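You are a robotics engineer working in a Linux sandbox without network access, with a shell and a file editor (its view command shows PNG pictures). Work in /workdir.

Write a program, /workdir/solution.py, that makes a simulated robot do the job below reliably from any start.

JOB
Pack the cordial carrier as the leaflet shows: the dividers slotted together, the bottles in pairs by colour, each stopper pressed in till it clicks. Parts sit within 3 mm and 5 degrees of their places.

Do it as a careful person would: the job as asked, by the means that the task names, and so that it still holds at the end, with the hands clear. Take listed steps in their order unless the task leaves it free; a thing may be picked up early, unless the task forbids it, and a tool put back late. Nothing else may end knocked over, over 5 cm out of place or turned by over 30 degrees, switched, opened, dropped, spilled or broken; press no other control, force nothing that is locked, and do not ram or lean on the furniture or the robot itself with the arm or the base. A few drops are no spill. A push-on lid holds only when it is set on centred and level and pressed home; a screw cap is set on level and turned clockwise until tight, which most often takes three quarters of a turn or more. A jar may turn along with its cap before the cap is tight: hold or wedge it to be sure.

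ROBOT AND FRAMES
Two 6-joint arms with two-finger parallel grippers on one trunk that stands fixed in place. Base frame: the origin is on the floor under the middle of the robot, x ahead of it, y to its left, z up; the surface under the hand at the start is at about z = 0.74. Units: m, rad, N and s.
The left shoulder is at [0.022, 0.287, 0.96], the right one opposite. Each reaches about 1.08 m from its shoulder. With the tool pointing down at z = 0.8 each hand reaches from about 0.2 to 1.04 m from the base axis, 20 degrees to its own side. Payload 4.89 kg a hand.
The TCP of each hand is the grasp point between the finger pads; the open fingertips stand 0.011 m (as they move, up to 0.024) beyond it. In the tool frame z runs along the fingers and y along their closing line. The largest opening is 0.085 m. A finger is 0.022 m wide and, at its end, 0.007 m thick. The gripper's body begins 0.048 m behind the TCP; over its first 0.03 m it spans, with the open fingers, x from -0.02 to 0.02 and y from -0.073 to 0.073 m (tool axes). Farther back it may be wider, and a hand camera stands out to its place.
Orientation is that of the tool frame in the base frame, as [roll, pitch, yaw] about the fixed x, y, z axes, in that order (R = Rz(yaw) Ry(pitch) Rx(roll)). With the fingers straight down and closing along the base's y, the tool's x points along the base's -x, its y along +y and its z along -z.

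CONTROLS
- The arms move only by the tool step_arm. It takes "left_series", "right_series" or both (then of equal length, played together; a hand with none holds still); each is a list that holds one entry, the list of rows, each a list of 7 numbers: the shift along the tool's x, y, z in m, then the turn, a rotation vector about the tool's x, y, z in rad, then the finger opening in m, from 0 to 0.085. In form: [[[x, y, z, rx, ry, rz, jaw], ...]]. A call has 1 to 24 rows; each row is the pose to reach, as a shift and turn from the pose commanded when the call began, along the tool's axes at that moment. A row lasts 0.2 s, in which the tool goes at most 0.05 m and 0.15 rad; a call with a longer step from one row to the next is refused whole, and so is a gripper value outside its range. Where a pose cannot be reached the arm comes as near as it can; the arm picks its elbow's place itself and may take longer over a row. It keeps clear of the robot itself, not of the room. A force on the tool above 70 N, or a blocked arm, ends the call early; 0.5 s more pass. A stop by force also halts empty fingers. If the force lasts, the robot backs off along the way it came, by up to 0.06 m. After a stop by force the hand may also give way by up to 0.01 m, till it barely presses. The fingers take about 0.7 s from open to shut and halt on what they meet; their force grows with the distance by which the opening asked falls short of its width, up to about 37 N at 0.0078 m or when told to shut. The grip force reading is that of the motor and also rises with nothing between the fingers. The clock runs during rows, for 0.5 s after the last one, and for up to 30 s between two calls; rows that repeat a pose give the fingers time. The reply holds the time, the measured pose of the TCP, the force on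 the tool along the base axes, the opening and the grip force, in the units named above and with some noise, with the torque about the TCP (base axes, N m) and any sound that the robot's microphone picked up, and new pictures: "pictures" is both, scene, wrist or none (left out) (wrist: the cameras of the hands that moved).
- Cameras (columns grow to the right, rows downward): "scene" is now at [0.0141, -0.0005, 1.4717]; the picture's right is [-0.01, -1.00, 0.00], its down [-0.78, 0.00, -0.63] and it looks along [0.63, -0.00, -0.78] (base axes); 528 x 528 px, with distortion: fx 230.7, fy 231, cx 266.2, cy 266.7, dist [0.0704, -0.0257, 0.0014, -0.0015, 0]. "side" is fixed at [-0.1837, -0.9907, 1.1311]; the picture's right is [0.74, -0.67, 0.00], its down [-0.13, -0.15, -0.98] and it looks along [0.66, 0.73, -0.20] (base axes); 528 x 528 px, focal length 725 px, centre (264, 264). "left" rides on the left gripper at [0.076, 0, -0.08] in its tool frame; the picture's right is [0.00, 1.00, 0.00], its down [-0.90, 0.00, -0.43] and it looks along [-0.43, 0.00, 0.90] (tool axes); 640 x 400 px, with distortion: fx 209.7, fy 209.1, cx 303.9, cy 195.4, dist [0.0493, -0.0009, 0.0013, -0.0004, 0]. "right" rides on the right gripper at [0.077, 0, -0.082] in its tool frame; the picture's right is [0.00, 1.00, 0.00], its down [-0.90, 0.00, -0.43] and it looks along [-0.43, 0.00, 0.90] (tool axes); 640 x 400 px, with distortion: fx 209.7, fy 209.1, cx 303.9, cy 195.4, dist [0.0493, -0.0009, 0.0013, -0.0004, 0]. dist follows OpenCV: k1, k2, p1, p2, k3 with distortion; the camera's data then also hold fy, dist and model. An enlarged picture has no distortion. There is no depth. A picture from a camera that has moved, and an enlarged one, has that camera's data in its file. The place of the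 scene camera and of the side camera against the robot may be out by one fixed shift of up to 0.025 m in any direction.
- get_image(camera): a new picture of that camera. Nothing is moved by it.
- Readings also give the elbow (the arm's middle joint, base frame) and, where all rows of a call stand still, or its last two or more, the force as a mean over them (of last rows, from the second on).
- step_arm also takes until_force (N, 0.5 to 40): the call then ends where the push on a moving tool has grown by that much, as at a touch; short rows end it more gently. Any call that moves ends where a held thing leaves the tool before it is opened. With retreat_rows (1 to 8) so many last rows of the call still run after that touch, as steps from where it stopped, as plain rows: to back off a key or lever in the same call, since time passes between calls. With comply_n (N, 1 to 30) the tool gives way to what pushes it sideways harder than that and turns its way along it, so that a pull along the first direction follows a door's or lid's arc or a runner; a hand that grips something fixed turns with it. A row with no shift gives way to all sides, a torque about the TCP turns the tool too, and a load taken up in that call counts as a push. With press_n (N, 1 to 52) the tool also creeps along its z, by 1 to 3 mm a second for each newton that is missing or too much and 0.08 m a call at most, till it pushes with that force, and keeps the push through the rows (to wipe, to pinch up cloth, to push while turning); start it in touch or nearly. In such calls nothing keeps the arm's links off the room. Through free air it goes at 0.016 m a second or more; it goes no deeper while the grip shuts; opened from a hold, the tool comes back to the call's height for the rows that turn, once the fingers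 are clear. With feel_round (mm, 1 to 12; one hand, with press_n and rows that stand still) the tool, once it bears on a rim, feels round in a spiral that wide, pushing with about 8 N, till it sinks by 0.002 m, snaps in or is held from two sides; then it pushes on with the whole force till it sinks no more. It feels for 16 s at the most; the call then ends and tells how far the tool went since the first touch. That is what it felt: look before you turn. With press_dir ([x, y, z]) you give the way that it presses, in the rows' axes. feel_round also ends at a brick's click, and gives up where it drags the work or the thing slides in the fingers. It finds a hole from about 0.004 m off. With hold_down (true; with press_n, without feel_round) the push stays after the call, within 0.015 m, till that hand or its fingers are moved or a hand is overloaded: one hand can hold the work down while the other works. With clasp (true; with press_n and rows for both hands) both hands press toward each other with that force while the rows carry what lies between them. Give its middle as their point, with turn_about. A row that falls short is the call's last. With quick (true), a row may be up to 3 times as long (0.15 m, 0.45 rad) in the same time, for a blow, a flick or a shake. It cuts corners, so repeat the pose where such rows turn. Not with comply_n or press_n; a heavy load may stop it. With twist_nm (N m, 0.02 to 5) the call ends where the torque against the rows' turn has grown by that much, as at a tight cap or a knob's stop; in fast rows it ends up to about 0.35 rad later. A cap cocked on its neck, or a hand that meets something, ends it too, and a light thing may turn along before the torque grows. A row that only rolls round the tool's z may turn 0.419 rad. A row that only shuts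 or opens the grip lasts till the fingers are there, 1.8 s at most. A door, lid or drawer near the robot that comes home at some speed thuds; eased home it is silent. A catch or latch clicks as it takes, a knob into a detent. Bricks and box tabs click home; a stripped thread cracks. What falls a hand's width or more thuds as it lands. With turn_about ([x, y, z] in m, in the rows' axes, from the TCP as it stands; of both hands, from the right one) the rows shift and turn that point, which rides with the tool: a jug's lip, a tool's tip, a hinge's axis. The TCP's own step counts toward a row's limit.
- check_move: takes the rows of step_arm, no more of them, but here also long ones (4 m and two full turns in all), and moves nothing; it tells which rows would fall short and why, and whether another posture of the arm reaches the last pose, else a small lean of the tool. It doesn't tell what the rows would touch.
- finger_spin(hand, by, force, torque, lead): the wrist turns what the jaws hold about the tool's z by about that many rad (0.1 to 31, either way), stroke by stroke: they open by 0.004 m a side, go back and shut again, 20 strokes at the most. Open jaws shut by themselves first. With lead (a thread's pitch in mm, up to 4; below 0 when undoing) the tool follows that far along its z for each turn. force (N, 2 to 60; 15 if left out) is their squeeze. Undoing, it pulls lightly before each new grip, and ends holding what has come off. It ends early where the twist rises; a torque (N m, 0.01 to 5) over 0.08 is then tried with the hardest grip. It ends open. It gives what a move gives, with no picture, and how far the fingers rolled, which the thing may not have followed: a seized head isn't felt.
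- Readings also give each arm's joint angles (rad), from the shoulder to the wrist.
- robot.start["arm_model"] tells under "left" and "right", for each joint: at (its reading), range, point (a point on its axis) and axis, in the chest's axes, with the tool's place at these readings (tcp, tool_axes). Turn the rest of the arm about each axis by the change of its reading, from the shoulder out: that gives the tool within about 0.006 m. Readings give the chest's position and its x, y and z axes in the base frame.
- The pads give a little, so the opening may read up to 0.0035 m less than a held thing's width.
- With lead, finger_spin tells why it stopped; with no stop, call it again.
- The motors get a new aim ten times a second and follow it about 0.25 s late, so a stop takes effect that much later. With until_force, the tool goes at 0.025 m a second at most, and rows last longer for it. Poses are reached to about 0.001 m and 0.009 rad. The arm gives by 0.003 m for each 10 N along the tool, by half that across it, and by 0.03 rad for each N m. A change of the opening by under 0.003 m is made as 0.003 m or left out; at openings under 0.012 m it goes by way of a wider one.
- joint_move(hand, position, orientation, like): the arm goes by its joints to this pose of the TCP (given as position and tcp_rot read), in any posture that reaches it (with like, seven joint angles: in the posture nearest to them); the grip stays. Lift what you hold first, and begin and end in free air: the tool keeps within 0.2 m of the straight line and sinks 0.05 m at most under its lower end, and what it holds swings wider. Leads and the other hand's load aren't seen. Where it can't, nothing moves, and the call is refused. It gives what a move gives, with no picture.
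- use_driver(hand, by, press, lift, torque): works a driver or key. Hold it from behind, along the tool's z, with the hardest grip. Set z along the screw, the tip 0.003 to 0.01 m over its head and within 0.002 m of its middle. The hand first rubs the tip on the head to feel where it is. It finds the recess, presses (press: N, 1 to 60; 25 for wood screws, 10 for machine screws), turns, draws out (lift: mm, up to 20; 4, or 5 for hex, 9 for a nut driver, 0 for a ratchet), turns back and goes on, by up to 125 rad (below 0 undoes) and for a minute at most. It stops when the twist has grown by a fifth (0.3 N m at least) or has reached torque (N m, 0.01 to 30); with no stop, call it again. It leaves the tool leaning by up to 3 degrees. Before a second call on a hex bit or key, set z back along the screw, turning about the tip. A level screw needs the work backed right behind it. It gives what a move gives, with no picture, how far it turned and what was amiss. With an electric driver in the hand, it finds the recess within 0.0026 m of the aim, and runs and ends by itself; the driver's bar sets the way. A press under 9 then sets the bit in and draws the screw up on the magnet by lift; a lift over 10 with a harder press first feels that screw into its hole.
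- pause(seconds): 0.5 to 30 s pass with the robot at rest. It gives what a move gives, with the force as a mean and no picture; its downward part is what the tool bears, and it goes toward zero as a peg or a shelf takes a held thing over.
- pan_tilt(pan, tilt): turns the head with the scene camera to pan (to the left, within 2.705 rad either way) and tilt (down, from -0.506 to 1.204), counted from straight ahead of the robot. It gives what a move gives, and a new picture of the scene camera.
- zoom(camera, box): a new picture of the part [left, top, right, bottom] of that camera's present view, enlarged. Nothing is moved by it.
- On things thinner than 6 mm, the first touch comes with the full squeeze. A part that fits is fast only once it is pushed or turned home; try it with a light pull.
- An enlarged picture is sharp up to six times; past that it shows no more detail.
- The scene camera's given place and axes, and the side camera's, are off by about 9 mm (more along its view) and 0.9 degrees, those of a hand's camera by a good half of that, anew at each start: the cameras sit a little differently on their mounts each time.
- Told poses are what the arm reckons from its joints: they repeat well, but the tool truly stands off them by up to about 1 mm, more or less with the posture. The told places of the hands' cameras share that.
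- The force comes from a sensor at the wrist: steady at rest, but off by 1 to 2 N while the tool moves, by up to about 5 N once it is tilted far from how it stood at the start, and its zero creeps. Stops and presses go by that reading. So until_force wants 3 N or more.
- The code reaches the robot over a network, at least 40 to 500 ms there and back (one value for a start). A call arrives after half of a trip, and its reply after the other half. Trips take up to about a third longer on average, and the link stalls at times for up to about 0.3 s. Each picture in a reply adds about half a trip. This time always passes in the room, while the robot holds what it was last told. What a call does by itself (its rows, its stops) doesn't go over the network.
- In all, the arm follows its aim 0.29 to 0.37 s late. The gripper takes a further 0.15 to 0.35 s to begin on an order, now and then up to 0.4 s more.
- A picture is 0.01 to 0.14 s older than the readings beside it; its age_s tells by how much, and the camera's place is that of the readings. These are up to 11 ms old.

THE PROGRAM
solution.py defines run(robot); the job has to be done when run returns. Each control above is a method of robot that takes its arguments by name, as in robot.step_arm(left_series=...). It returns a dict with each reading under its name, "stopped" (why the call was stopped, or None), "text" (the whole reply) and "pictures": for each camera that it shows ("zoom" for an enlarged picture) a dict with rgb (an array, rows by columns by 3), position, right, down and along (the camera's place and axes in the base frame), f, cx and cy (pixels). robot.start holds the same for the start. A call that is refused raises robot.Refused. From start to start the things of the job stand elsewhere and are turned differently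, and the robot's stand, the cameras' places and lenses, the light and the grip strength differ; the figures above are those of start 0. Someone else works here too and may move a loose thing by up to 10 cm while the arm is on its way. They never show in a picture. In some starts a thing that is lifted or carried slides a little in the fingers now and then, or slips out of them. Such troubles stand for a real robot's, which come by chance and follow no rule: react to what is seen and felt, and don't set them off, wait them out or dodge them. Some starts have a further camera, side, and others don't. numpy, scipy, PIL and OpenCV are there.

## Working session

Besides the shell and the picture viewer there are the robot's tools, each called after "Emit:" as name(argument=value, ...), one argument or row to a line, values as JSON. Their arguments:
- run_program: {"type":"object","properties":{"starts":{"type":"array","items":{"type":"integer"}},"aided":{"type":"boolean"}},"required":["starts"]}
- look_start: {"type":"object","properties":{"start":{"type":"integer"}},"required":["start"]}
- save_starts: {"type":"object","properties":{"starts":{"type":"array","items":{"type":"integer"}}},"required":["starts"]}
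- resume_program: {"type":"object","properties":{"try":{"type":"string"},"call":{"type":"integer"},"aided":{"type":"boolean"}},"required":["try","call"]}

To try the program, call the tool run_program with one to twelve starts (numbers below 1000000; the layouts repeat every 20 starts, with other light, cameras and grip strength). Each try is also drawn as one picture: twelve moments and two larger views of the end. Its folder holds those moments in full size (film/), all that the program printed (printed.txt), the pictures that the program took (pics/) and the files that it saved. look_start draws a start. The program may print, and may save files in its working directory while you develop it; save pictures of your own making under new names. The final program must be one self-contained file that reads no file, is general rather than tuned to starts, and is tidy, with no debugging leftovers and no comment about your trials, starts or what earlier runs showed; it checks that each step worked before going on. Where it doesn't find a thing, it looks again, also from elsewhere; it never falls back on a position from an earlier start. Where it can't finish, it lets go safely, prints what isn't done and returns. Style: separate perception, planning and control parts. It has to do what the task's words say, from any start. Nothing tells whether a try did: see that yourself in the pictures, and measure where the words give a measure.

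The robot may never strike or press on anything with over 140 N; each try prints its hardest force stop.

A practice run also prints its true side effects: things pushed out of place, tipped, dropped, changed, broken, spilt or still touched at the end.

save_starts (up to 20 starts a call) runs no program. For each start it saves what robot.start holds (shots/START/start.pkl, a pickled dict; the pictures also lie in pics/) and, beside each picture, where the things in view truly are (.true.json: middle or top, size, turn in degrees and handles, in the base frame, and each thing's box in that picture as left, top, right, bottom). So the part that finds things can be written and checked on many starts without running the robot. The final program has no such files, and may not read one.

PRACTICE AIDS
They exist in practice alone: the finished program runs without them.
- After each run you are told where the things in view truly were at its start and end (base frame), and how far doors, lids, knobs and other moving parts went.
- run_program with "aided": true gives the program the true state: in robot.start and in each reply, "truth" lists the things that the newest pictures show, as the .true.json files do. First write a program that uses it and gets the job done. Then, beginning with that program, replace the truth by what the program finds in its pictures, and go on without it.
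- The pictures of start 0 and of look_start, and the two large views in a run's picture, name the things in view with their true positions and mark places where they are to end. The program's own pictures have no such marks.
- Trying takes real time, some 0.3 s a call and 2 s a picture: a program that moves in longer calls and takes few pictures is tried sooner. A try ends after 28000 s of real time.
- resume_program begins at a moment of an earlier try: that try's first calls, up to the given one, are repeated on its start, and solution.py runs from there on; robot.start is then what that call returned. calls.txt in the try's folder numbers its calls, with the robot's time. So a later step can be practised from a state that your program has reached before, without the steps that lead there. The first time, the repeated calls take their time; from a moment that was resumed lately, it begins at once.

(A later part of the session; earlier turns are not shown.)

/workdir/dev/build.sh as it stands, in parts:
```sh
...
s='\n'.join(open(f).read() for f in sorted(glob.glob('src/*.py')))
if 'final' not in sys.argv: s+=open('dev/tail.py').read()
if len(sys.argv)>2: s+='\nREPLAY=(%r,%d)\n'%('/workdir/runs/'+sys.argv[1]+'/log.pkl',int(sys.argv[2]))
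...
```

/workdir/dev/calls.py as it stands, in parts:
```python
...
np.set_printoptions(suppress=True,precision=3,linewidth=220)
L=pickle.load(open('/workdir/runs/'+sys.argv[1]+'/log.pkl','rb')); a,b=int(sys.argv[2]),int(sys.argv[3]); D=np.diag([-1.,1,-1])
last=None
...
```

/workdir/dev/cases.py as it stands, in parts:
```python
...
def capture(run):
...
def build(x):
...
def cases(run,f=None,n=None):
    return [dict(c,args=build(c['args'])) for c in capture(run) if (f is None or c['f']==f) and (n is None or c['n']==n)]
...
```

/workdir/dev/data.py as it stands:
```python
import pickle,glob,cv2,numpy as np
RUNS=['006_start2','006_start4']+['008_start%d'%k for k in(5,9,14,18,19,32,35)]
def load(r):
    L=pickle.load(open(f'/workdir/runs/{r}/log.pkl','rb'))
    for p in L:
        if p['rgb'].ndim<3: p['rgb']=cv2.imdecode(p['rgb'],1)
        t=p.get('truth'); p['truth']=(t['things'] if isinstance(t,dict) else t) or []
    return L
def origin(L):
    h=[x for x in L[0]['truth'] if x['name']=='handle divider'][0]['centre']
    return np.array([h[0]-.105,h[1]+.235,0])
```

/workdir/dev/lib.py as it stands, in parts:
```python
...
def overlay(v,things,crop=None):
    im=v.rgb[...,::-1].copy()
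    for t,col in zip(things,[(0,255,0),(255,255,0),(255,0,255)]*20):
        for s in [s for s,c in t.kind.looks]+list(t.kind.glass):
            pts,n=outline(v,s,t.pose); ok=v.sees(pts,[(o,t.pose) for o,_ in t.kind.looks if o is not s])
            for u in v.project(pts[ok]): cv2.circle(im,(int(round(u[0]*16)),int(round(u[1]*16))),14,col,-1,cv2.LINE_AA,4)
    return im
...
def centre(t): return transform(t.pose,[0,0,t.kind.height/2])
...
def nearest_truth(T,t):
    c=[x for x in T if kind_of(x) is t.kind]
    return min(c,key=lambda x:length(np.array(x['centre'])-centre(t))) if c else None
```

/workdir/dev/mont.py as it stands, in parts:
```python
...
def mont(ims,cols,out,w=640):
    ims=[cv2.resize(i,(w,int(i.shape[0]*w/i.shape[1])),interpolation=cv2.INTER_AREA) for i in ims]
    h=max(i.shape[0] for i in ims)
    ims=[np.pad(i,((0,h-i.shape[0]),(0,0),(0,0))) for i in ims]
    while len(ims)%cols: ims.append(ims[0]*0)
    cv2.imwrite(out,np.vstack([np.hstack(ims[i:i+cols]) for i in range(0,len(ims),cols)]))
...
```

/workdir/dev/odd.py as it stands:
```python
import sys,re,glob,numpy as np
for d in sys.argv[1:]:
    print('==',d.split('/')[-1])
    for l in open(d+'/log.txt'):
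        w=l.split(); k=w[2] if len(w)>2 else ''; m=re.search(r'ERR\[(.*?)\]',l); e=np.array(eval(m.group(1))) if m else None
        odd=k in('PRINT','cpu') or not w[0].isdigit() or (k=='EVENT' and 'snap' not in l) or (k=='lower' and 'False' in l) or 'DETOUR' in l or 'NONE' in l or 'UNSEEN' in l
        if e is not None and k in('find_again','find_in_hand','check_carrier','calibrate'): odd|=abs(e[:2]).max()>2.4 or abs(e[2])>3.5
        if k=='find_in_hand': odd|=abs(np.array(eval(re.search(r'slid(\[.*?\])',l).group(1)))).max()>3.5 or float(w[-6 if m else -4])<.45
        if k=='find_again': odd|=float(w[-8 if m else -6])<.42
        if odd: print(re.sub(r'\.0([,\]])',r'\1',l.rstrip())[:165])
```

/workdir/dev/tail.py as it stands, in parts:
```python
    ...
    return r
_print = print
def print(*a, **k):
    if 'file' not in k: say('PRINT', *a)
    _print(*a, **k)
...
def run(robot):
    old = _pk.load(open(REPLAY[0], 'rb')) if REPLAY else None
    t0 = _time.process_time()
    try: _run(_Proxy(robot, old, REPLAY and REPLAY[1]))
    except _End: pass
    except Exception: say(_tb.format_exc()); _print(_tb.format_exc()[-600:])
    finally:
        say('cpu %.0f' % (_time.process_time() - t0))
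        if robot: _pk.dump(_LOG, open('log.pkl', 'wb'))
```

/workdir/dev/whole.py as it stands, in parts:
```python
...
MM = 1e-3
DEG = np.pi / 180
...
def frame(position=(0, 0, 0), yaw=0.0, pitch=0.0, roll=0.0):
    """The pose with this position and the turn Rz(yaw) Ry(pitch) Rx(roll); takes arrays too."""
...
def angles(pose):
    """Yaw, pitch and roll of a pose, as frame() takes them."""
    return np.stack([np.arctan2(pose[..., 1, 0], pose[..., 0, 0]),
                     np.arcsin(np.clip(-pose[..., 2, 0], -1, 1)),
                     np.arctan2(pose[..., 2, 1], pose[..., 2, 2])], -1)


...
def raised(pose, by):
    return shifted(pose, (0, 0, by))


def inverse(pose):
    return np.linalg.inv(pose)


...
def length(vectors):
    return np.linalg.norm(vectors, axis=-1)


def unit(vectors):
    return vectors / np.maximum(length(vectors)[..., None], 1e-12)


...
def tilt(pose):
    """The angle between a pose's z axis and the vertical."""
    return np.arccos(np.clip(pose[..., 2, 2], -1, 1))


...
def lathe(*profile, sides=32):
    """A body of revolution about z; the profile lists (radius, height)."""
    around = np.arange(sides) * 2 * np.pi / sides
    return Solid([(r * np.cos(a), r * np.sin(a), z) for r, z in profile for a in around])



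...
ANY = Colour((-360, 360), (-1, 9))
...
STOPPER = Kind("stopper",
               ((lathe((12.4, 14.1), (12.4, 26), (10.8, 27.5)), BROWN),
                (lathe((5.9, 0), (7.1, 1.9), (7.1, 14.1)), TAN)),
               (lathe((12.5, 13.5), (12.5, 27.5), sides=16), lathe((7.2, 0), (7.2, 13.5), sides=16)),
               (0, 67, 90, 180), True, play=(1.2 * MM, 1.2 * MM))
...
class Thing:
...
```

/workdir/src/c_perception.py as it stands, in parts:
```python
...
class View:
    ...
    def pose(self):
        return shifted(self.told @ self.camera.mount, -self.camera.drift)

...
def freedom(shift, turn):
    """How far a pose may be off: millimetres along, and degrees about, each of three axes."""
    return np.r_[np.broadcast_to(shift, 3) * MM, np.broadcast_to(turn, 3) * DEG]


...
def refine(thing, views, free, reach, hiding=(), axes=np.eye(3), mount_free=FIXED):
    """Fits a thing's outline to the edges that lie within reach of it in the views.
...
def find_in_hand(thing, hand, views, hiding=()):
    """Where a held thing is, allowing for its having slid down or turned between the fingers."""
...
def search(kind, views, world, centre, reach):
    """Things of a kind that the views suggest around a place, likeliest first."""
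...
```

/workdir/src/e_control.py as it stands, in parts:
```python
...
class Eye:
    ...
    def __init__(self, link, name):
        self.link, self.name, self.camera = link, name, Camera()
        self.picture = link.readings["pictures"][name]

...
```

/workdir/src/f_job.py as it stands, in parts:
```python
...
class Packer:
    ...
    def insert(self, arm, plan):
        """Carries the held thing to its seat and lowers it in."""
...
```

```bash
cd /workdir && sed -i 's/odd|=abs(e\[:2\]).max()>2.4 or abs(e\[2\])>3.5/odd|=abs(e[:2]-base).max()>2.0 or abs(e[2])>3.5/; s/^    print(.==.,d.split(.\/.)\[-1\])/&\n    E=[eval(m.group(1))[:2] for l in open(d+"\/log.txt") if "check_carrier" in l and (m:=re.search(r"ERR\\[(.*?)\\]",l))]; base=np.median(E,0) if E else 0/' dev/odd.py && python dev/odd.py runs/014_*
```

```text
== 014_start10
569 940 PRINT The carrier is packed.
569 940 cpu 102
== 014_start14
516 965 EVENT ['heard: thud'] stopped in row 11 (right hand): the held thing left the tool; the commanded pose is now the measured one
517 967 PRINT stopper of the near red bottle: the stopper slipped out of the fingers
565 1051 find_again stoppe 0.85 [791.5,4.5,878.8] t0 ERR[-1.5,-0.5,0.8] T0 moved[-0.3,-0,0.3] fill 0.92
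574 1070 plan_step stopper of the near purple bottle right DETOUR [80,9,0]>[-120,10,0] cost 11.8
644 1220 PRINT The carrier is packed.
644 1220 cpu 87
== 014_start15
523 922 find_again red bo 0.76 [740.4,4.5,818.3] t0 ERR[-1.6,-0.5,0.3] T0 moved[-3,0.2,-0.4] fill 0.66
579 1029 PRINT The carrier is packed.
579 1029 cpu 80
== 014_start16
155 233 check_carrier carrie 0.81 [721.8,4,787.9] t0 ERR[1.8,0,1.9] T0[-0.2]
579 964 PRINT The carrier is packed.
579 964 cpu 98
== 014_start17
563 937 PRINT The carrier is packed.
563 937 cpu 96
== 014_start2
462 765 plan_step stopper of the near yellow bottle right DETOUR [-2,10,0]>[-60,10,0] cost 8.8
535 895 plan_step stopper of the near red bottle left DETOUR [-90,-40,-0]>[60,50,0] cost 21.6
553 930 find_in_hand stoppe 0.42 [673.5,165.4,796.8] t88 ERR[0.5,2.4,0.8] T90 slid[-1.2,0.3,-0.2][0.1,1.3,-0.1]
557 935 find_in_hand stoppe 0.40 [674.1,166.3,795.8] t90 ERR[0.1,2.3,0.8] T91 slid[-0.1,0.1,0][0,0,-0]
602 1016 plan_step stopper of the near purple bottle NONE
602 1016 PRINT stopper of the near purple bottle: no stopper that could be taken is in sight
617 1041 plan_step stopper of the near purple bottle NONE
617 1041 PRINT stopper of the near purple bottle: no stopper that could be taken is in sight
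629 1066 plan_step stopper of the near purple bottle right DETOUR [31,50,0]>[150,-40,0] cost 20.2
668 1144 find_again stoppe 0.73 [637.9,153.7,764.7] t88 ERR[3.9,-0.3,0.7] T90 moved[3,-1.7,0.3] fill 0.96
672 1148 find_again stoppe 0.71 [637.7,153.7,764.6] t88 ERR[3.7,-0.3,0.6] T90 moved[-0.3,0,-0] fill 0.95
684 1168 find_in_hand stoppe 0.79 [689.2,-101.9,946.6] t11 ERR[-2.8,-0.9,-6.4] T2 slid[0.7,0.5,-5.6][-0,10.6,-0]
687 1172 find_in_hand stoppe 0.90 [694.9,-97.6,915.1] t2 ERR[-0.1,1.4,-12.9] T13 slid[3.4,-0.3,-4.1][0,-1.7,0]
693 1181 find_again stoppe 0.44 [694.1,-97.1,878.8] t0 ERR[2.1,-52.1,1.8] T0 moved[0.2,2.3,0.1] fill 0.07
703 1197 PRINT stopper of the near purple bottle: it is not in its bottle
724 1236 plan_step stopper of the near purple bottle right DETOUR [-41,11,0]>[60,10,0] cost 7.9
801 1377 PRINT The carrier is packed.
801 1377 cpu 109
== 014_start5
457 832 find_in_hand stoppe 0.76 [687.4,63.6,935.7] t16 ERR[-3.6,3.6,-12.3] T0 slid[6.5,0.4,-11.4][-0,15.9,-0]
461 838 find_in_hand stoppe 0.78 [691.2,58.4,914.5] t0 ERR[-0.8,1.4,-17.5] T16 slid[2.5,-0.2,-3.5][0,0.1,0]
468 850 find_again stoppe 0.16 [690.6,58.6,877.5] t0 ERR[-57.4,-2.4,0.5] T0 moved[-0.8,-0,0] fill -0.01
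474 862 PRINT stopper of the near yellow bottle: it is not in its bottle
565 1030 find_in_hand stoppe 0.59 [693.2,3.1,948.5] t1 ERR[1.2,0.1,-0.5] T0 slid[0.5,0.8,-0.4][-0.3,1,0.1]
568 1034 find_in_hand stoppe 0.64 [691.6,2.9,918.5] t0 ERR[0.6,-0.1,-0.5] T1 slid[0.1,-0.6,-0][0.1,0.2,-0]
574 1044 lower False [-0.2,-0.6,12.9]
576 1046 find_in_hand stoppe 0.58 [691.3,4,919] t0 ERR[1.3,0,0] T1 slid[-0.2,0.5,-0][-0.1,-0.2,0.1]
582 1055 lower False [-0.4,-0.6,13]
584 1057 find_in_hand stoppe 0.60 [690.1,4,919.3] t0 ERR[1.1,-0,0.3] T1 slid[0.2,0.1,0.1][0.1,0.1,-0]
601 1089 plan_step stopper of the near purple bottle right DETOUR [0,-0,-0]>[30,-0,-0] cost 4.8
672 1232 PRINT The carrier is packed.
672 1232 cpu 87
== 014_start6
570 1038 PRINT The carrier is packed.
570 1038 cpu 96
== 014_start7
558 930 PRINT The carrier is packed.
558 930 cpu 97
== 014_start9
521 916 plan_step stopper of the near purple bottle right DETOUR [-18,-26,0]>[60,-10,0] cost 10.8
596 1063 PRINT The carrier is packed.
596 1063 cpu 92
```

```bash
cd /workdir && awk '$1>=445 && $1<=490' runs/014_start5/log.txt | cut -c1-170 | grep -v "search\|examine"; python dev/calls.py 014_start5 452 474 | cut -c1-130; cat dev/show.py dev/mont.py
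```

```text
446 813 find_again stoppe 0.82 [702.4,-449.1,752.0] t67 ERR[0.4,-1.1,1.0] T67 moved[1.0,0.9,0.0] fill 0.84 
456 832 check_carrier carrie 0.94 [719.7,2.6,786.3] t0 ERR[0.7,-2.4,0.3] T0[0.0] 
457 832 find_in_hand stoppe 0.76 [687.4,63.6,935.7] t16 ERR[-3.6,3.6,-12.3] T0 slid[6.5,0.4,-11.4][-0.0,15.9,-0.0] 
461 838 find_in_hand stoppe 0.78 [691.2,58.4,914.5] t0 ERR[-0.8,1.4,-17.5] T16 slid[2.5,-0.2,-3.5][0.0,0.1,0.0] 
462 838 find_again yellow 0.57 [691.4,58.6,818.3] t0 ERR[0.4,-2.4,0.3] T0 moved[-0.2,0.0,-0.0] fill -0.06 
465 847 lower True [0.1,-0.2,-4.9] 
468 850 find_again stoppe 0.16 [690.6,58.6,877.5] t0 ERR[-57.4,-2.4,0.5] T0 moved[-0.8,-0.0,0.0] fill -0.01 
474 862 PRINT stopper of the near yellow bottle: it is not in its bottle
452 r 7  aim [ 0.693 -0.435  0.972] [-54.  -16.7   0. ] err [0.  0.  0.2] 0.0 w25 F [ 1. -1. -0.]   ["right joints allow a turn ab
453 r 17  aim [0.7   0.05  0.972] [-45.  50.  -0.] err [ 0.1  0.4 -1.3] 0.4 w25 F [ 2.  0. -2.]   ["right joints allow a turn abou
454 zoom {'camera': 'right', 'box': [106, 170, 474, 400]}
455 zoom {'camera': 'scene', 'box': [214, 246, 302, 334]}
456 zoom {'camera': 'right', 'box': [236, 187, 382, 278]}
457 r 2  aim [0.701 0.05  0.986] [-45.5  50.   -0.6] err [ 0.3 -0.  -0.5] 0.2 w25 F [ 2.  1. -1.]   ["right joints allow a turn ab
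458 r 4  aim [0.697 0.052 0.986] [-45.   34.1   0. ] err [0.5 0.1 0.5] 0.2 w25 F [ 2. -0. -1.]   ["right joints allow a turn about
459 r 2  aim [0.697 0.052 0.958] [-45.   34.1   0. ] err [-0.5  0.2 -0.2] 0.4 w25 F [ 2.  0. -1.]   ["right joints allow a turn ab
460 zoom {'camera': 'right', 'box': [243, 189, 376, 272]}
461 zoom {'camera': 'right', 'box': [255, 197, 362, 263]}
462 r 2  aim [0.697 0.053 0.949] [-45.1  34.   -0. ] err [-0.3 -0.1  0.1] 0.4 w25 F [ 2.  1. -0.]   ["right joints allow a turn ab
463 r 2  aim [0.697 0.053 0.949] [-45.4  33.8  -0.3] err [-0.2  0.   0. ] 0.4 w25 F [ 2.  0. -0.]   ["right joints allow a turn ab
464 r 19 7 aim [0.697 0.053 0.905] [-45.1  33.9   0.1] err [ 0.6 -0.1 11. ] 0.1 w25 F [2. 1. 1.]  stopped in row 17 ["right joints
465 r 2  aim [0.697 0.052 0.916] [-45.1  34.    0.1] err [0. 0. 0.] 0.0 w40 F [ 2.  1. -1.]   ["right joints allow a turn about th
466 r 6  aim [0.715 0.035 0.953] [-45.1  34.    0.1] err [-0.2  0.5 -0. ] 0.0 w40 F [ 1.  0. -1.]   ["right joints allow a turn ab
467 zoom {'camera': 'right', 'box': [255, 168, 361, 235]}
468 r 2  aim [0.715 0.035 0.953] [-45.1  34.    0.1] err [ 0.   0.1 -0.1] 0.0 w0 F [ 1.  1. -1.]   ["right joints allow a turn abo
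469 r 6  aim [0.691 0.059 0.953] [-45.1   0.    0. ] err [-0.  -0.   0.5] 0.2 w0 F [ 2.  0. -1.]   ["right joints allow a turn abo
470 r 2  aim [0.691 0.059 0.936] [-45.1   0.    0. ] err [-0.1 -0.1 -0.8] 0.2 w0 F [1. 0. 0.]   ["right joints allow a turn about 
471 r 2  aim [0.691 0.059 0.928] [-45.1   0.    0. ] err [-0.  -0.   0.3] 0.3 w0 F [ 0. -0.  0.]   ["right joints allow a turn abo
472 r 11 7 aim [0.691 0.059 0.91 ] [-45.2   0.2  -0.2] err [-0.1 -0.   0. ] 0.0 w0 F [1. 0. 0.]   ["right joints allow a turn abou
473 r 2  aim [0.691 0.059 0.946] [-45.1   0.    0. ] err [-0.2  0.1 -0.2] 0.2 w0 F [ 1. -0.  0.]   ["right joints allow a turn abo
474 r 4  aim [0.691 0.059 1.035] [-45.2  -0.1   0.1] err [ 0.1 -0.2  0.1] 0.0 w0 F [ 1.  0. -1.]   ["right joints allow a turn abo
import sys,pickle,cv2,numpy as np; sys.path.insert(0,'/workdir/dev')
from mont import mont
L=pickle.load(open(sys.argv[1]+'/log.pkl','rb'))
if len(sys.argv)<3: print(' '.join(f"{i}:{p['tag']}" for i,p in enumerate(L) if '_full' not in p['tag'])); sys.exit()
cols,w=int(sys.argv[2]),int(sys.argv[3]); ims=[]
for i in sys.argv[4:]:
    p=L[int(i)]; p['rgb']=cv2.imdecode(p['rgb'],1) if p['rgb'].ndim<3 else p['rgb']; im=p['rgb'][:400,:,::-1].copy() if p['hand']!='scene' else p['rgb'][:,:,::-1].copy(); cv2.putText(im,f"{i} {p['tag']}",(4,16),0,.55,(0,255,255),1); ims.append(im)
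mont(ims,cols,'/workdir/pics/a.png',w)
import sys,cv2,numpy as np
def mont(ims,cols,out,w=640):
    ims=[cv2.resize(i,(w,int(i.shape[0]*w/i.shape[1])),interpolation=cv2.INTER_AREA) for i in ims]
    h=max(i.shape[0] for i in ims)
    ims=[np.pad(i,((0,h-i.shape[0]),(0,0),(0,0))) for i in ims]
    while len(ims)%cols: ims.append(ims[0]*0)
    cv2.imwrite(out,np.vstack([np.hstack(ims[i:i+cols]) for i in range(0,len(ims),cols)]))
if __name__=='__main__':
    out,cols,w=sys.argv[1],int(sys.argv[2]),int(sys.argv[3])
    ims=[]
    for f in sys.argv[4:]:
        im=cv2.imread(f); cv2.putText(im,f.split('/')[-1][:-4],(4,16),0,.55,(0,255,255),1); ims.append(im)
    mont(ims,cols,out,w)
```

```bash
cd /workdir && cat > dev/pv.py <<'E'
"""pv.py cols width RUN:i RUN:i ... -> pics/a.png (pictures of calls)"""
import sys,pickle,cv2; sys.path.insert(0,'/workdir/dev')
from mont import mont
Ls={}; ims=[]
for a in sys.argv[3:]:
    if ':' in a: run,a=a.split(':')
    if run not in Ls: Ls={run:pickle.load(open('/workdir/runs/'+run+'/log.pkl','rb'))}
    for p in Ls[run][int(a)][2]['pictures'].values():
        im=cv2.imdecode(p['rgb'],1)[...,::-1].copy()
        if im.shape[0]==im.shape[1]: im=cv2.copyMakeBorder(im,0,0,0,int(im.shape[0]*.6),0)
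        cv2.putText(im,a,(4,24),0,.9,(0,255,255),2); ims.append(im)
mont(ims,int(sys.argv[1]),'/workdir/pics/a.png',int(sys.argv[2]))
E
python dev/calls.py 014_start2 680 695 | cut -c1-120;  python dev/pv.py 4 380 014_start5:456 460 461 467 014_start2:683 686 687 692
```

```text
680 l 18  aim [ 0.702 -0.091  0.971] [45.1 40.1 -0. ] err [-0.9 -0.3  0.8] 0.4 w24 F [1. 0. 0.]   ["left joints allow a 
681 zoom {'camera': 'left', 'box': [147, 181, 497, 400]}
682 zoom {'camera': 'scene', 'box': [218, 243, 306, 331]}
683 zoom {'camera': 'left', 'box': [228, 186, 382, 282]}
684 l 3  aim [ 0.703 -0.092  0.972] [45.5 29.6  0. ] err [ 0.4  0.2 -0.2] 0.2 w24 F [ 1. -0.  1.]   ["left joints allow 
685 l 2  aim [ 0.703 -0.092  0.949] [45.5 29.6  0. ] err [-0.5  0.4  0.1] 0.2 w24 F [1. 1. 0.]   ["left joints allow a t
686 zoom {'camera': 'left', 'box': [232, 184, 380, 276]}
687 zoom {'camera': 'left', 'box': [248, 189, 361, 259]}
688 l 2  aim [ 0.702 -0.093  0.939] [45.6 31.2 -0. ] err [ 0.2  0.  -0.5] 0.2 w24 F [ 1. -0.  1.]   ["left joints allow 
689 l 19 7 aim [ 0.702 -0.092  0.895] [45.6 31.4 -0.1] err [ 0.2 -0.2 15.3] 0.0 w24 F [0. 0. 2.]  stopped in row 15 ["le
690 l 2  aim [ 0.703 -0.093  0.911] [45.6 31.4 -0.1] err [0. 0. 0.] 0.1 w40 F [1. 0. 1.]   ["left joints allow a turn ab
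691 l 6  aim [ 0.719 -0.076  0.949] [45.6 31.3 -0.1] err [ 0.1 -0.3 -1. ] 0.0 w40 F [ 2. -1.  1.]   ["left joints allow 
692 zoom {'camera': 'left', 'box': [253, 166, 360, 233]}
693 l 2  aim [ 0.719 -0.076  0.948] [45.6 31.3 -0.1] err [-0.1 -0.1  0. ] 0.1 w0 F [ 1. -1.  0.]   ["left joints allow a
694 l 2  aim [ 0.719 -0.076  0.963] [45.6 31.4 -0.1] err [-0.1 -0.1  0.5] 0.1 w0 F [1. 0. 0.]   ["left joints allow a tu
695 l 6  aim [ 0.693 -0.101  0.963] [45.6  0.  -0. ] err [0.  0.2 0.7] 0.2 w0 F [ 1.  1. -1.]   ["left joints allow a tu
```

View /workdir/pics/a.png

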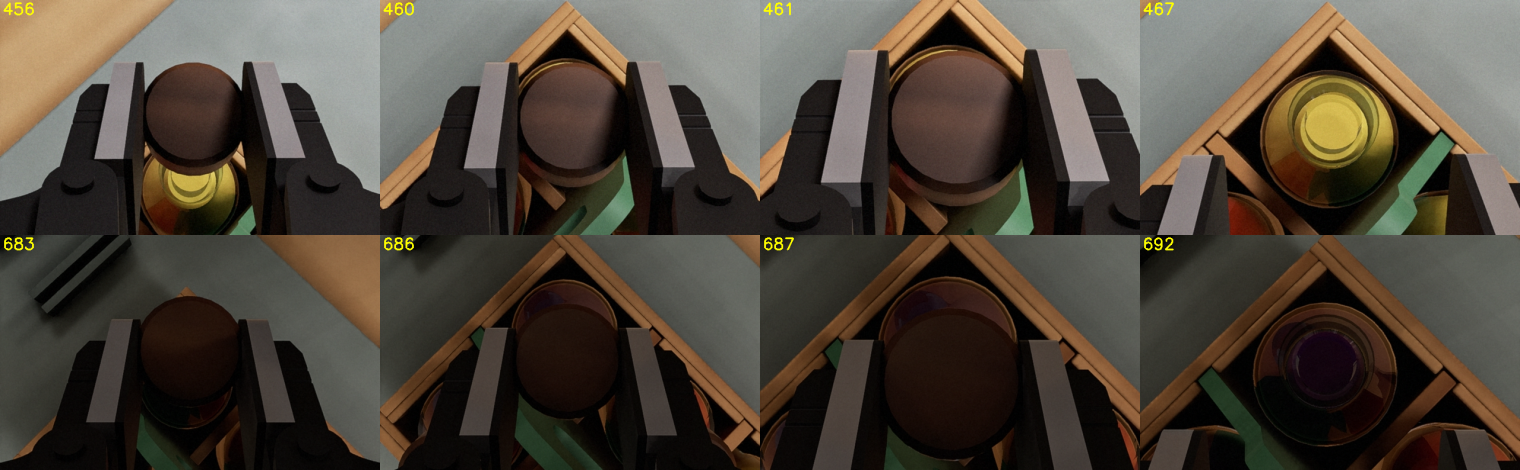

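```bash
cd /workdir && python - <<'E'
import re,glob,numpy as np
n={}
for f in sorted(glob.glob('runs/0*/log.txt')):
    for l in open(f):
        m=re.search(r'find_in_hand (\w+).*? (\d\.\d\d) \[.*?\] t(\d+) ERR(\[.*?\]) T(\S+) slid(\[.*?\])(\[.*?\])',l)
        if m:
            k,sc,t,e,T,s,a=m.groups(); s=np.array(eval(s)); a=np.array(eval(a)); n[k]=n.get(k,0)+1
            if np.abs(s).max()>2.6 or np.abs(a).max()>2.5: print(f.split('/')[1][:11].ljust(11),l.split()[0],k[:5],sc,'t'+t,'T'+T,'ERR',e,'slid',s,a)
print(n)
E
```

```text
010_start0  130 short 0.76 t0 T0 ERR [1.3,0.2,-9.6] slid [ 0.2  0.2 -5.8] [-0.2  0.1  0.3]
010_start18 136 short 0.78 t0 T0 ERR [0.9,0.5,-11.6] slid [ 0.5  0.3 -9.7] [-0.1 -0.5  0.2]
010_start18 171 short 0.64 t0 T0 ERR [0.1,-0.3,-9.1] slid [ 0.6  0.  -7.9] [-0.1 -0.4 -0. ]
010_start18 281 yello 0.65 t1 T1 ERR [1.4,-1.2,-2.7] slid [ 2.8 -0.2 -0.4] [-0.  -0.7 -0.4]
010_start18 416 stopp 0.83 t0 T0 ERR [0.4,0.4,-3.3] slid [ 1.1 -0.3 -3.9] [-0.   0.4 -0. ]
010_start18 559 stopp 0.66 t4 T8 ERR [0.8,-0.8,-3.4] slid [ 1.5  0.  -1.7] [-0.  -3.9  0. ]
010_start19 152 short 0.75 t1 T0 ERR [0.3,1.1,-5.3] slid [ 0.9  0.5 -6. ] [-0.1 -1.4  0. ]
010_start2  124 short 0.67 t1 T0 ERR [1.4,0.9,-13.3] slid [  0.2   0.6 -13.6] [-0.5  0.5  0.3]
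010_start2  201 short 0.82 t1 T0 ERR [1.8,1.3,-2.8] slid [-0.   0.1  3.9] [ 0.2  0.6 -0.4]
010_start2  263 short 0.73 t2 T0 ERR [1.6,1.4,-8.9] slid [ 1.1  0.4 -9.7] [-0.4 -1.5  0.2]
010_start2  293 short 0.79 t8 T0 ERR [5.3,-0.1,-6.4] slid [ 4.8  0.5 -7.1] [-0.4 -7.8  0.4]
010_start2  359 short 0.64 t0 T29 ERR [6.9,0.1,-11.0] slid [ 0.2  0.3 -5.6] [0.  0.4 0.2]
010_start2  435 short 0.76 t2 T0 ERR [2.5,0.3,-10.9] slid [  1.4   0.4 -11.2] [-0.3 -1.4  0.4]
010_start2  726 stopp 0.72 t3 T3 ERR [1.8,1.2,-0.6] slid [0.  0.1 0.2] [-0.   3.1 -0. ]
010_start4  344 purpl 0.77 t1 T1 ERR [1.2,-0.5,-0.9] slid [-3.1 -0.1 -2.2] [-0.2 -0.4  0.1]
010_start4  469 stopp 0.64 t3 T9 ERR [-0.7,-0.5,-1.1] slid [ 0.7 -0.3 -1.1] [-0.  -2.6 -0. ]
010_start4  473 stopp 0.78 t5 T7 ERR [1.0,-0.7,-1.8] slid [ 0.6  0.  -0.9] [ 0.  -5.2  0. ]
010_start5  130 short 0.84 t8 T0 ERR [5.4,-0.9,-5.8] slid [ 4.8 -0.2 -3.9] [-0.1 -8.   0.3]
010_start5  199 short 0.54 t9 T23 ERR [0.9,-1.9,-1.7] slid [-4.6 -0.3  1.1] [ 0.4  9.1 -0.3]
010_start5  265 short 0.75 t1 T0 ERR [1.4,-0.5,-16.8] slid [  1.3  -0.1 -15.5] [ 0.3 -1.5 -0. ]
010_start5  340 short 0.53 t3 T13 ERR [4.8,-1.6,-9.8] slid [-1.9 -0.6  3. ] [-0.   3.2 -1. ]
010_start5  345 short 0.66 t3 T10 ERR [2.9,-1.1,-5.6] slid [-1.7 -0.1  3.7] [0.3 3.  0.2]
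010_start5  408 short 0.80 t2 T0 ERR [2.0,-1.0,-8.6] slid [ 1.3 -0.2 -7.8] [ 0.2 -1.6  0.3]
010_start5  422 short 0.81 t0 T2 ERR [2.5,-1.0,-10.4] slid [ 0.3  0.1 -3.8] [ 0.   0.3 -0. ]
010_start5  475 short 0.79 t1 T0 ERR [1.2,-1.1,-4.9] slid [ 0.9  0.1 -4. ] [ 0.4 -1.4  0.1]
010_start5  934 stopp 0.73 t65 T67 ERR [-0.4,-1.8,-0.4] slid [ 0.2 -1.1  1.2] [-0.1  2.9 -0. ]
010_start9  130 short 0.57 t1 T0 ERR [2.0,0.3,-16.8] slid [  1.   -0.5 -15.4] [ 0.2 -1.1  0.4]
010_start9  136 short 0.65 t0 T1 ERR [2.3,-0.3,-13.2] slid [-0.1  0.4  2.9] [ 0.3  0.4 -0.2]
010_start9  143 short 0.71 t1 T1 ERR [2.2,-0.1,-11.1] slid [-0.2 -0.3  2.8] [-0.3  0.9  0.1]
010_start9  179 short 0.78 t2 T0 ERR [2.6,-0.4,-10.0] slid [ 0.9 -0.7 -7.7] [ 0.  -1.4 -0.5]
011_start1  458 stopp 0.73 t7 T10 ERR [0.4,-0.1,0.4] slid [ 0.3 -0.2  0.8] [0.  7.6 0.1]
011_start13 185 short 0.76 t3 T5 ERR [1.9,2.0,-0.9] slid [-1.   0.1  0.6] [0.1 3.5 0. ]
014_start15 554 stopp 0.73 t8 T8 ERR [-0.8,0.2,0.5] slid [ 0.7 -0.3  0.6] [-0.1 -7.9  0.1]
014_start2  646 stopp 0.70 t90 T90 ERR [2.3,2.1,1.5] slid [-1.  -2.7 -1.3] [ 0.3 -0.2  0.1]
014_start2  684 stopp 0.79 t11 T2 ERR [-2.8,-0.9,-6.4] slid [ 0.7  0.5 -5.6] [-0.  10.6 -0. ]
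014_start2  687 stopp 0.90 t2 T13 ERR [-0.1,1.4,-12.9] slid [ 3.4 -0.3 -4.1] [ 0.  -1.7  0. ]
014_start5  131 short 0.84 t1 T0 ERR [-0.0,-0.7,0.9] slid [-2.2  0.4  3.4] [-0.5  0.5 -0.3]
014_start5  457 stopp 0.76 t16 T0 ERR [-3.6,3.6,-12.3] slid [  6.5   0.4 -11.4] [-0.  15.9 -0. ]
014_start5  461 stopp 0.78 t0 T16 ERR [-0.8,1.4,-17.5] slid [ 2.5 -0.2 -3.5] [0.  0.1 0. ]
{'short': 135, 'handle': 54, 'yellow': 114, 'red': 108, 'purple': 112, 'stoppe': 353}
```

```bash
cd /workdir && python - <<'E'
s=open('dev/tail.py').read()
add='''_CASES = []; _DEPTH = [0]
def _plain(x):
    if isinstance(x, View):
        k = x.__dict__.get('_png')
        if k is None: k = x._png = cv2.imencode('.png', x.rgb)[1]
        return ('V', k, x.focal, x.centre, x.told, dict(vars(x.camera)), _plain(x.fingers))
    if isinstance(x, Solid): return ('S', x.corners)
    if isinstance(x, Kind): return ('K', x.name)
    if isinstance(x, Thing): return ('T', x.kind.name, x.pose, x.score)
    if isinstance(x, World): return ('W', _plain(x.mat), _plain(x.carrier), _plain(x.loose), {s.name: p for s, p in x.packed.items()}, {k: _plain(v) for k, v in x.clutter.items()})
    if isinstance(x, Seat): return ('E', x.name)
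    if isinstance(x, (list, tuple)): return [_plain(y) for y in x]
    if isinstance(x, dict): return None
    return x
def _keep(name, f):
    def g(*a, **k):
        if not _DEPTH[0]: _CASES.append(dict(f=name, n=len(_LOG), args=_plain(a), truth=_T[0]))
        _DEPTH[0] += 1
        try: return f(*a, **k)
        finally: _DEPTH[0] -= 1
    return g
for _n in 'recognise find_again find_in_hand search find_clutter find_carrier plan_step refine'.split(): globals()[_n] = _keep(_n, globals()[_n])
_print = print
'''
s=s.replace('_print = print\n',add).replace("if robot: _pk.dump(_LOG, open('log.pkl', 'wb'))","if robot: _pk.dump(_LOG, open('log.pkl', 'wb')); _pk.dump(_CASES, open('cases.pkl', 'wb'))")
open('dev/tail.py','w').write(s)
E
df -h /workdir | tail -1; du -sh runs; ls runs/*/cases.pkl | tr '\n' ' '
export OMP_NUM_THREADS=1
(for r in 014_start5 014_start15 014_start9 014_start6 014_start7 011_start8 011_start3; do timeout 900 python dev/cases.py $r | tail -1; done > /tmp/cap1.log 2>&1 &) 
(for r in 014_start2 011_start1 014_start14 014_start10 014_start16 014_start17 011_start19; do timeout 900 python dev/cases.py $r | tail -1; done > /tmp/cap2.log 2>&1 &) ; sleep 560; cat /tmp/cap1.log /tmp/cap2.log
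```

```text
/dev/vda        252G  6.3G   75G   8% /
4.6G	runs
runs/009_start11/cases.pkl runs/010_start0/cases.pkl runs/010_start12/cases.pkl runs/010_start18/cases.pkl runs/010_start19/cases.pkl runs/010_start2/cases.pkl runs/010_start4/cases.pkl runs/010_start5/cases.pkl runs/010_start9/cases.pkl runs/011_start1/cases.pkl runs/011_start13/cases.pkl runs/011_start5/cases.pkl 014_start5 172
014_start15 148
014_start9 153
014_start6 148
014_start7 148
014_start2 191
011_start1 157
014_start14 159
014_start10 148
014_start16 148
014_start17 148
```

```bash
cd /workdir/dev && cat > mk1.py <<'E'
from lib import *
from cases import *
import glob,pickle
out=[]
for f in sorted(glob.glob('/workdir/runs/01[1-9]_*/cases.pkl')+glob.glob('/workdir/runs/0[2-9]*/cases.pkl')):
    run=f.split('/')[-2]; C=capture(run); last=None
    for c in C:
        if c['f']=='refine' and c['args'][0][1]=='carrier' and c['truth']:
            t=build(c['args'][0]); x=nearest_truth(c['truth'],t)
        if c['f']=='find_in_hand' and c['args'][0][1]=='stopper': out.append(dict(c,run=run))
pickle.dump(out,open('/workdir/dev/inhand.pkl','wb')); print(len(out))
E
export OMP_NUM_THREADS=1; timeout 500 python mk1.py; cat > q.py <<'E'
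from lib import *
from cases import *
import pickle
C=pickle.load(open('inhand.pkl','rb')); ims=[]
for c in C:
    t,H,V,hid=build(c['args']); ang=np.degrees(np.arccos(abs(unit(V[0].eye-t.middle)@t.pose[:3,2])))
    c['ang']=ang
print(np.histogram([c['ang'] for c in C],range(0,100,10))[0])
sel=[c for c in C if (c['run'],c['n']) in(('014_start5',457),('014_start2',684),('014_start15',554),('011_start1',458))]+[C[i] for i in(3,40,77,120)]
for c in sel:
    t,H,V,hid=build(c['args']); r=find_in_hand(t,H,V,hid); print(c['run'],c['n'],'%.0f %.2f'%(c['ang'],r.score),refine(t,V,freedom((0.7, 0.7, 1.5), (0.5, 1.5, 0.7)),2*MM,hid,H[:3,:3]).score)
    V[0].rgb=(255*(V[0].rgb/255)**.6).astype(np.uint8); ims.append(overlay(V[0],[t,r])[20:380,140:500])
mont(ims,4,'/workdir/pics/a.png',390)
E
timeout 500 python q.py
```

```text
178
[ 6  4  0 99 27  4  8  2 28]
011_start1 458 35 0.73 0.6104998501946214
014_start15 554 90 0.73 0.5418653856028579
014_start2 684 4 0.79 0.7637957811701298
014_start5 457 15 0.76 0.5765159410972035
011_start1 426 47 0.81 0.8136661060626131
014_start10 408 37 0.81 0.8084368019923225
014_start16 373 36 0.67 0.669096726732796
014_start2 778 88 0.55 0.5452877244737149
```

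View /workdir/pics/a.png

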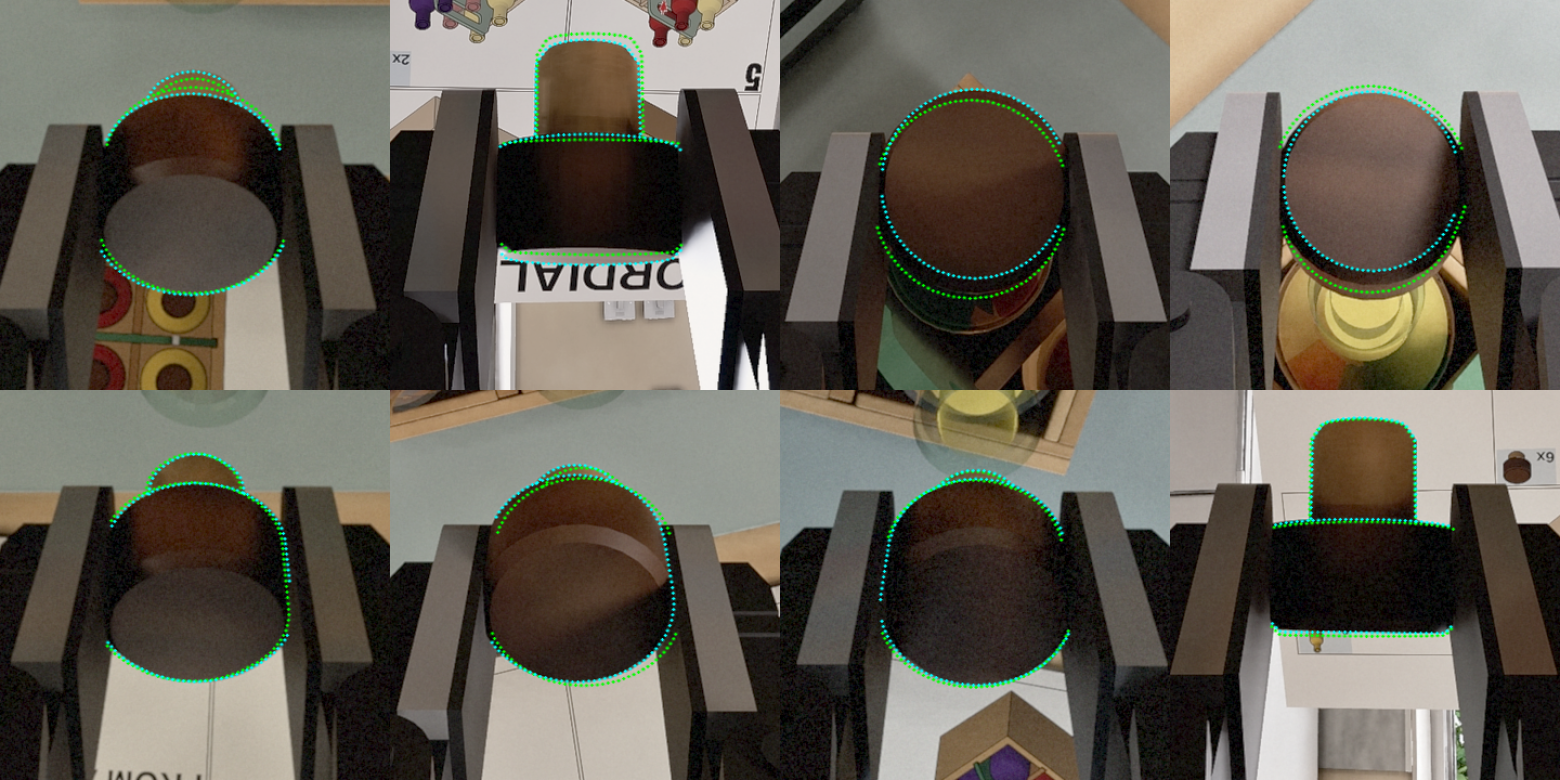

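```bash
cd /workdir/dev && export OMP_NUM_THREADS=1; cat > q.py <<'E'
from lib import *
from cases import *
import pickle,whole as W
C=pickle.load(open('inhand.pkl','rb')); var=sys.argv[1]
rim=lathe((10.8,27.4),(10.8,27.6))
K={'a':STOPPER,'b':replace(STOPPER,glass=(rim,)),'c':replace(STOPPER,looks=STOPPER.looks+((rim,ANY),))}[var]
R=[]; rng=np.random.default_rng(0)
for c in C:
    t,H,V,hid=build(c['args']); ang=np.degrees(np.arccos(abs(unit(V[0].eye-t.middle)@t.pose[:3,2]))); t=Thing(K,t.pose)
    r=find_in_hand(t,H,V,hid); x=nearest_truth(c['truth'],Thing(STOPPER,r.pose)); e=(centre(r)-x['centre'])*1000
    p=raised(H@frame(pitch=rng.choice([-7,7])*DEG)@inverse(H)@t.pose,4*MM); r2=find_in_hand(Thing(K,p),H,V,hid)
    R.append((c['run'],c['n'],ang,r.score,*e,tilt(r.pose)/DEG-x['tilt'],length(r2.pose[:3,3]-r.pose[:3,3])*1000,abs(angles(inverse(r.pose)@r2.pose)[1])/DEG))
A=np.array([r[2:] for r in R]); runs=np.array([r[0] for r in R])
for u in set(runs): A[runs==u,2:5]-=np.median(A[runs==u,2:5],0)
for lo,hi in((0,25),(25,60),(60,91)):
    B=A[(A[:,0]>=lo)&(A[:,0]<hi)]; print(var,lo,len(B),'score min/med',B[:,1].min().round(2),np.median(B[:,1]).round(2),'rms',np.sqrt((B[:,2:]**2).mean(0)))
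for r,a in zip(R,A):
    if abs(a[2:5]).max()>2.5 or abs(a[5])>3.5 or a[6]>1.5: print('  ',r[:2],a.round(1))
E
timeout 560 python q.py b > /tmp/b.txt & timeout 560 python q.py c > /tmp/c.txt; wait; timeout 200 python q.py a; cat /tmp/b.txt /tmp/c.txt
```

```text
b 0 10 score min/med 0.39 0.83 rms [1.38 1.5  3.41 6.04 3.45 4.07]
b 25 130 score min/med 0.64 0.85 rms [0.41 0.44 0.4  0.95 1.43 2.  ]
b 60 38 score min/med 0.69 0.88 rms [0.83 0.98 0.62 1.28 0.99 1.39]
   ('011_start1', 423) [47.3  0.9  0.2  0.2  0.  -0.7  2.7  2.8]
   ('011_start1', 458) [35.3  0.6  1.5 -0.  -1.4 -9.   5.4  9.9]
   ('011_start1', 531) [36.1  0.8  0.2 -0.1 -0.7 -0.5  5.2  7.5]
   ('011_start13', 442) [38.1  0.9 -0.2  0.  -0.2 -0.6  2.   2. ]
   ('011_start13', 514) [36.8  0.9 -0.7 -0.4  0.2 -0.6  6.3  7.7]
   ('011_start13', 543) [36.3  0.8  0.2 -0.   0.2 -0.5  3.5  2.7]
   ('011_start5', 379) [35.3  0.8  0.2 -0.1 -0.3  0.4  2.6  4.4]
   ('011_start5', 482) [ 8.5  0.8  0.5 -1.3 -0.3  0.3  5.   7.2]
   ('011_start5', 485) [10.2  0.8  0.6 -1.7  1.2 -1.8  2.3  4.1]
   ('014_start10', 514) [37.9  0.8  0.5 -0.  -0.  -0.6  5.4  7.4]
   ('014_start14', 590) [61.5  0.8  0.1  1.3  0.   2.7  1.8  3.8]
   ('014_start14', 623) [89.   0.9  0.   0.8 -0.4  0.1  2.5  2.6]
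   ('014_start15', 554) [89.6  0.7 -0.7  0.2 -1.2 -5.7  0.4  0.4]
   ('014_start16', 404) [35.6  0.9 -0.1  0.1  0.5  0.3  2.5  4.1]
   ('014_start16', 443) [36.5  0.9  0.  -0.4  0.4 -0.8  3.1  5.2]
   ('014_start16', 555) [34.1  0.8 -0.   0.2 -0.2  0.6  4.1  3.7]
   ('014_start2', 445) [36.6  0.9 -0.8 -1.5 -0.1 -0.6  3.   3.9]
   ('014_start2', 646) [11.7  0.4  0.3 -2.1 -0.4  2.   3.6  5. ]
   ('014_start2', 687) [  5.2   0.7  -2.   -0.8  -1.8 -12.2   1.9   4.2]
   ('014_start2', 741) [64.8  0.8  1.2 -0.1  0.6  0.7  2.   0.8]
   ('014_start5', 461) [  1.5   0.6  -2.3   2.9 -10.4 -14.4   7.7   2. ]
   ('014_start5', 565) [85.4  0.8  0.3  0.6 -0.3  2.2  3.8  5.2]
   ('014_start5', 651) [ 5.5  0.9 -1.7 -0.7  1.2  0.9  2.8  6.3]
   ('014_start7', 366) [38.9  0.8 -0.1  0.1 -0.1 -0.8  4.5  6.9]
   ('014_start7', 430) [37.9  0.8 -0.   0.   0.4 -0.5  3.1  4.4]
   ('014_start7', 502) [36.7  0.9 -0.  -0.7  0.3  0.3  2.9  3.7]
   ('014_start7', 505) [37.2  0.9 -0.4 -0.   0.4 -0.7  3.6  5.5]
c 0 10 score min/med 0.54 0.73 rms [1.35 0.99 3.6  5.87 2.73 3.38]
c 25 130 score min/med 0.65 0.78 rms [0.38 0.45 0.37 0.57 0.64 0.62]
c 60 38 score min/med 0.49 0.73 rms [0.87 0.94 0.58 1.05 0.59 1.24]
   ('011_start1', 423) [47.3  0.8  0.3  0.2  0.  -0.7  2.9  3.3]
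   ('014_start14', 590) [61.5  0.7  0.1  1.2 -0.1  1.5  1.7  3.6]
   ('014_start15', 554) [89.6  0.7 -1.1  0.1 -0.9 -4.   2.3  4.3]
   ('014_start2', 687) [  5.2   0.5  -2.3  -1.1  -7.1 -12.7   1.2   2. ]
   ('014_start5', 457) [15.   0.7  1.1 -1.2  0.2  0.2  7.6  7.3]
   ('014_start5', 461) [  1.5   0.6  -1.2   0.8  -8.8 -13.5   1.5   3. ]
   ('014_start5', 651) [ 5.5  0.8 -1.7 -0.6  1.2  0.9  2.7  5.9]
```

```bash
cd /workdir/dev && export OMP_NUM_THREADS=1; (time timeout 500 python q.py a) 2>&1 | tail -32
```

```text
a 0 10 score min/med 0.7 0.76 rms [2.12 1.81 8.42 8.45 4.17 3.87]
a 25 130 score min/med 0.54 0.76 rms [0.38 0.43 0.37 0.64 1.12 1.94]
a 60 38 score min/med 0.4 0.65 rms [0.85 1.02 0.55 0.91 0.58 1.08]
   ('011_start1', 423) [47.3  0.7  0.3  0.2  0.  -0.8  3.9  4.7]
   ('011_start1', 458) [35.3  0.7 -0.1  0.   0.  -2.7  7.8 13.8]
   ('011_start5', 415) [32.5  0.8  0.3  0.   0.1  0.3  2.3  5.6]
   ('011_start5', 447) [33.7  0.8  0.  -0.2 -0.1 -0.4  2.4  4.3]
   ('011_start5', 482) [ 8.5  0.7  0.3 -1.1 -2.1 -0.5  7.2  2.8]
   ('011_start5', 485) [10.2  0.7 -0.  -1.1 -0.5 -1.6  7.4  5.3]
   ('014_start10', 408) [36.9  0.8 -0.5 -0.3 -0.1 -0.8  3.2  6.4]
   ('014_start16', 370) [35.9  0.8  0.3  0.6 -0.3  0.4  3.2  6.7]
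   ('014_start16', 407) [36.3  0.8  0.2 -0.1 -0.5  0.6  3.6  6.9]
   ('014_start2', 684) [ 4.3  0.8 -3.6 -2.  -7.9  9.   1.8  2.2]
   ('014_start2', 687) [  5.2   0.9  -1.    0.2 -14.4 -11.2   0.1   0.1]
   ('014_start5', 457) [ 15.    0.8  -4.3   4.3 -11.9  15.9   3.3   7.6]
   ('014_start5', 461) [  1.5   0.8  -1.5   2.1 -17.1 -15.9   0.5   1.1]
   ('014_start5', 651) [ 5.5  0.8 -1.9 -0.7  1.   0.2  3.1  7. ]
   ('014_start5', 654) [ 6.3  0.8 -1.2 -1.4  1.   0.5  6.5  0.3]
   ('014_start6', 447) [36.2  0.7 -0.1  0.1  0.3  0.2  3.6  6.7]

real	3m22.687s
user	3m18.845s
sys	0m0.307s
```

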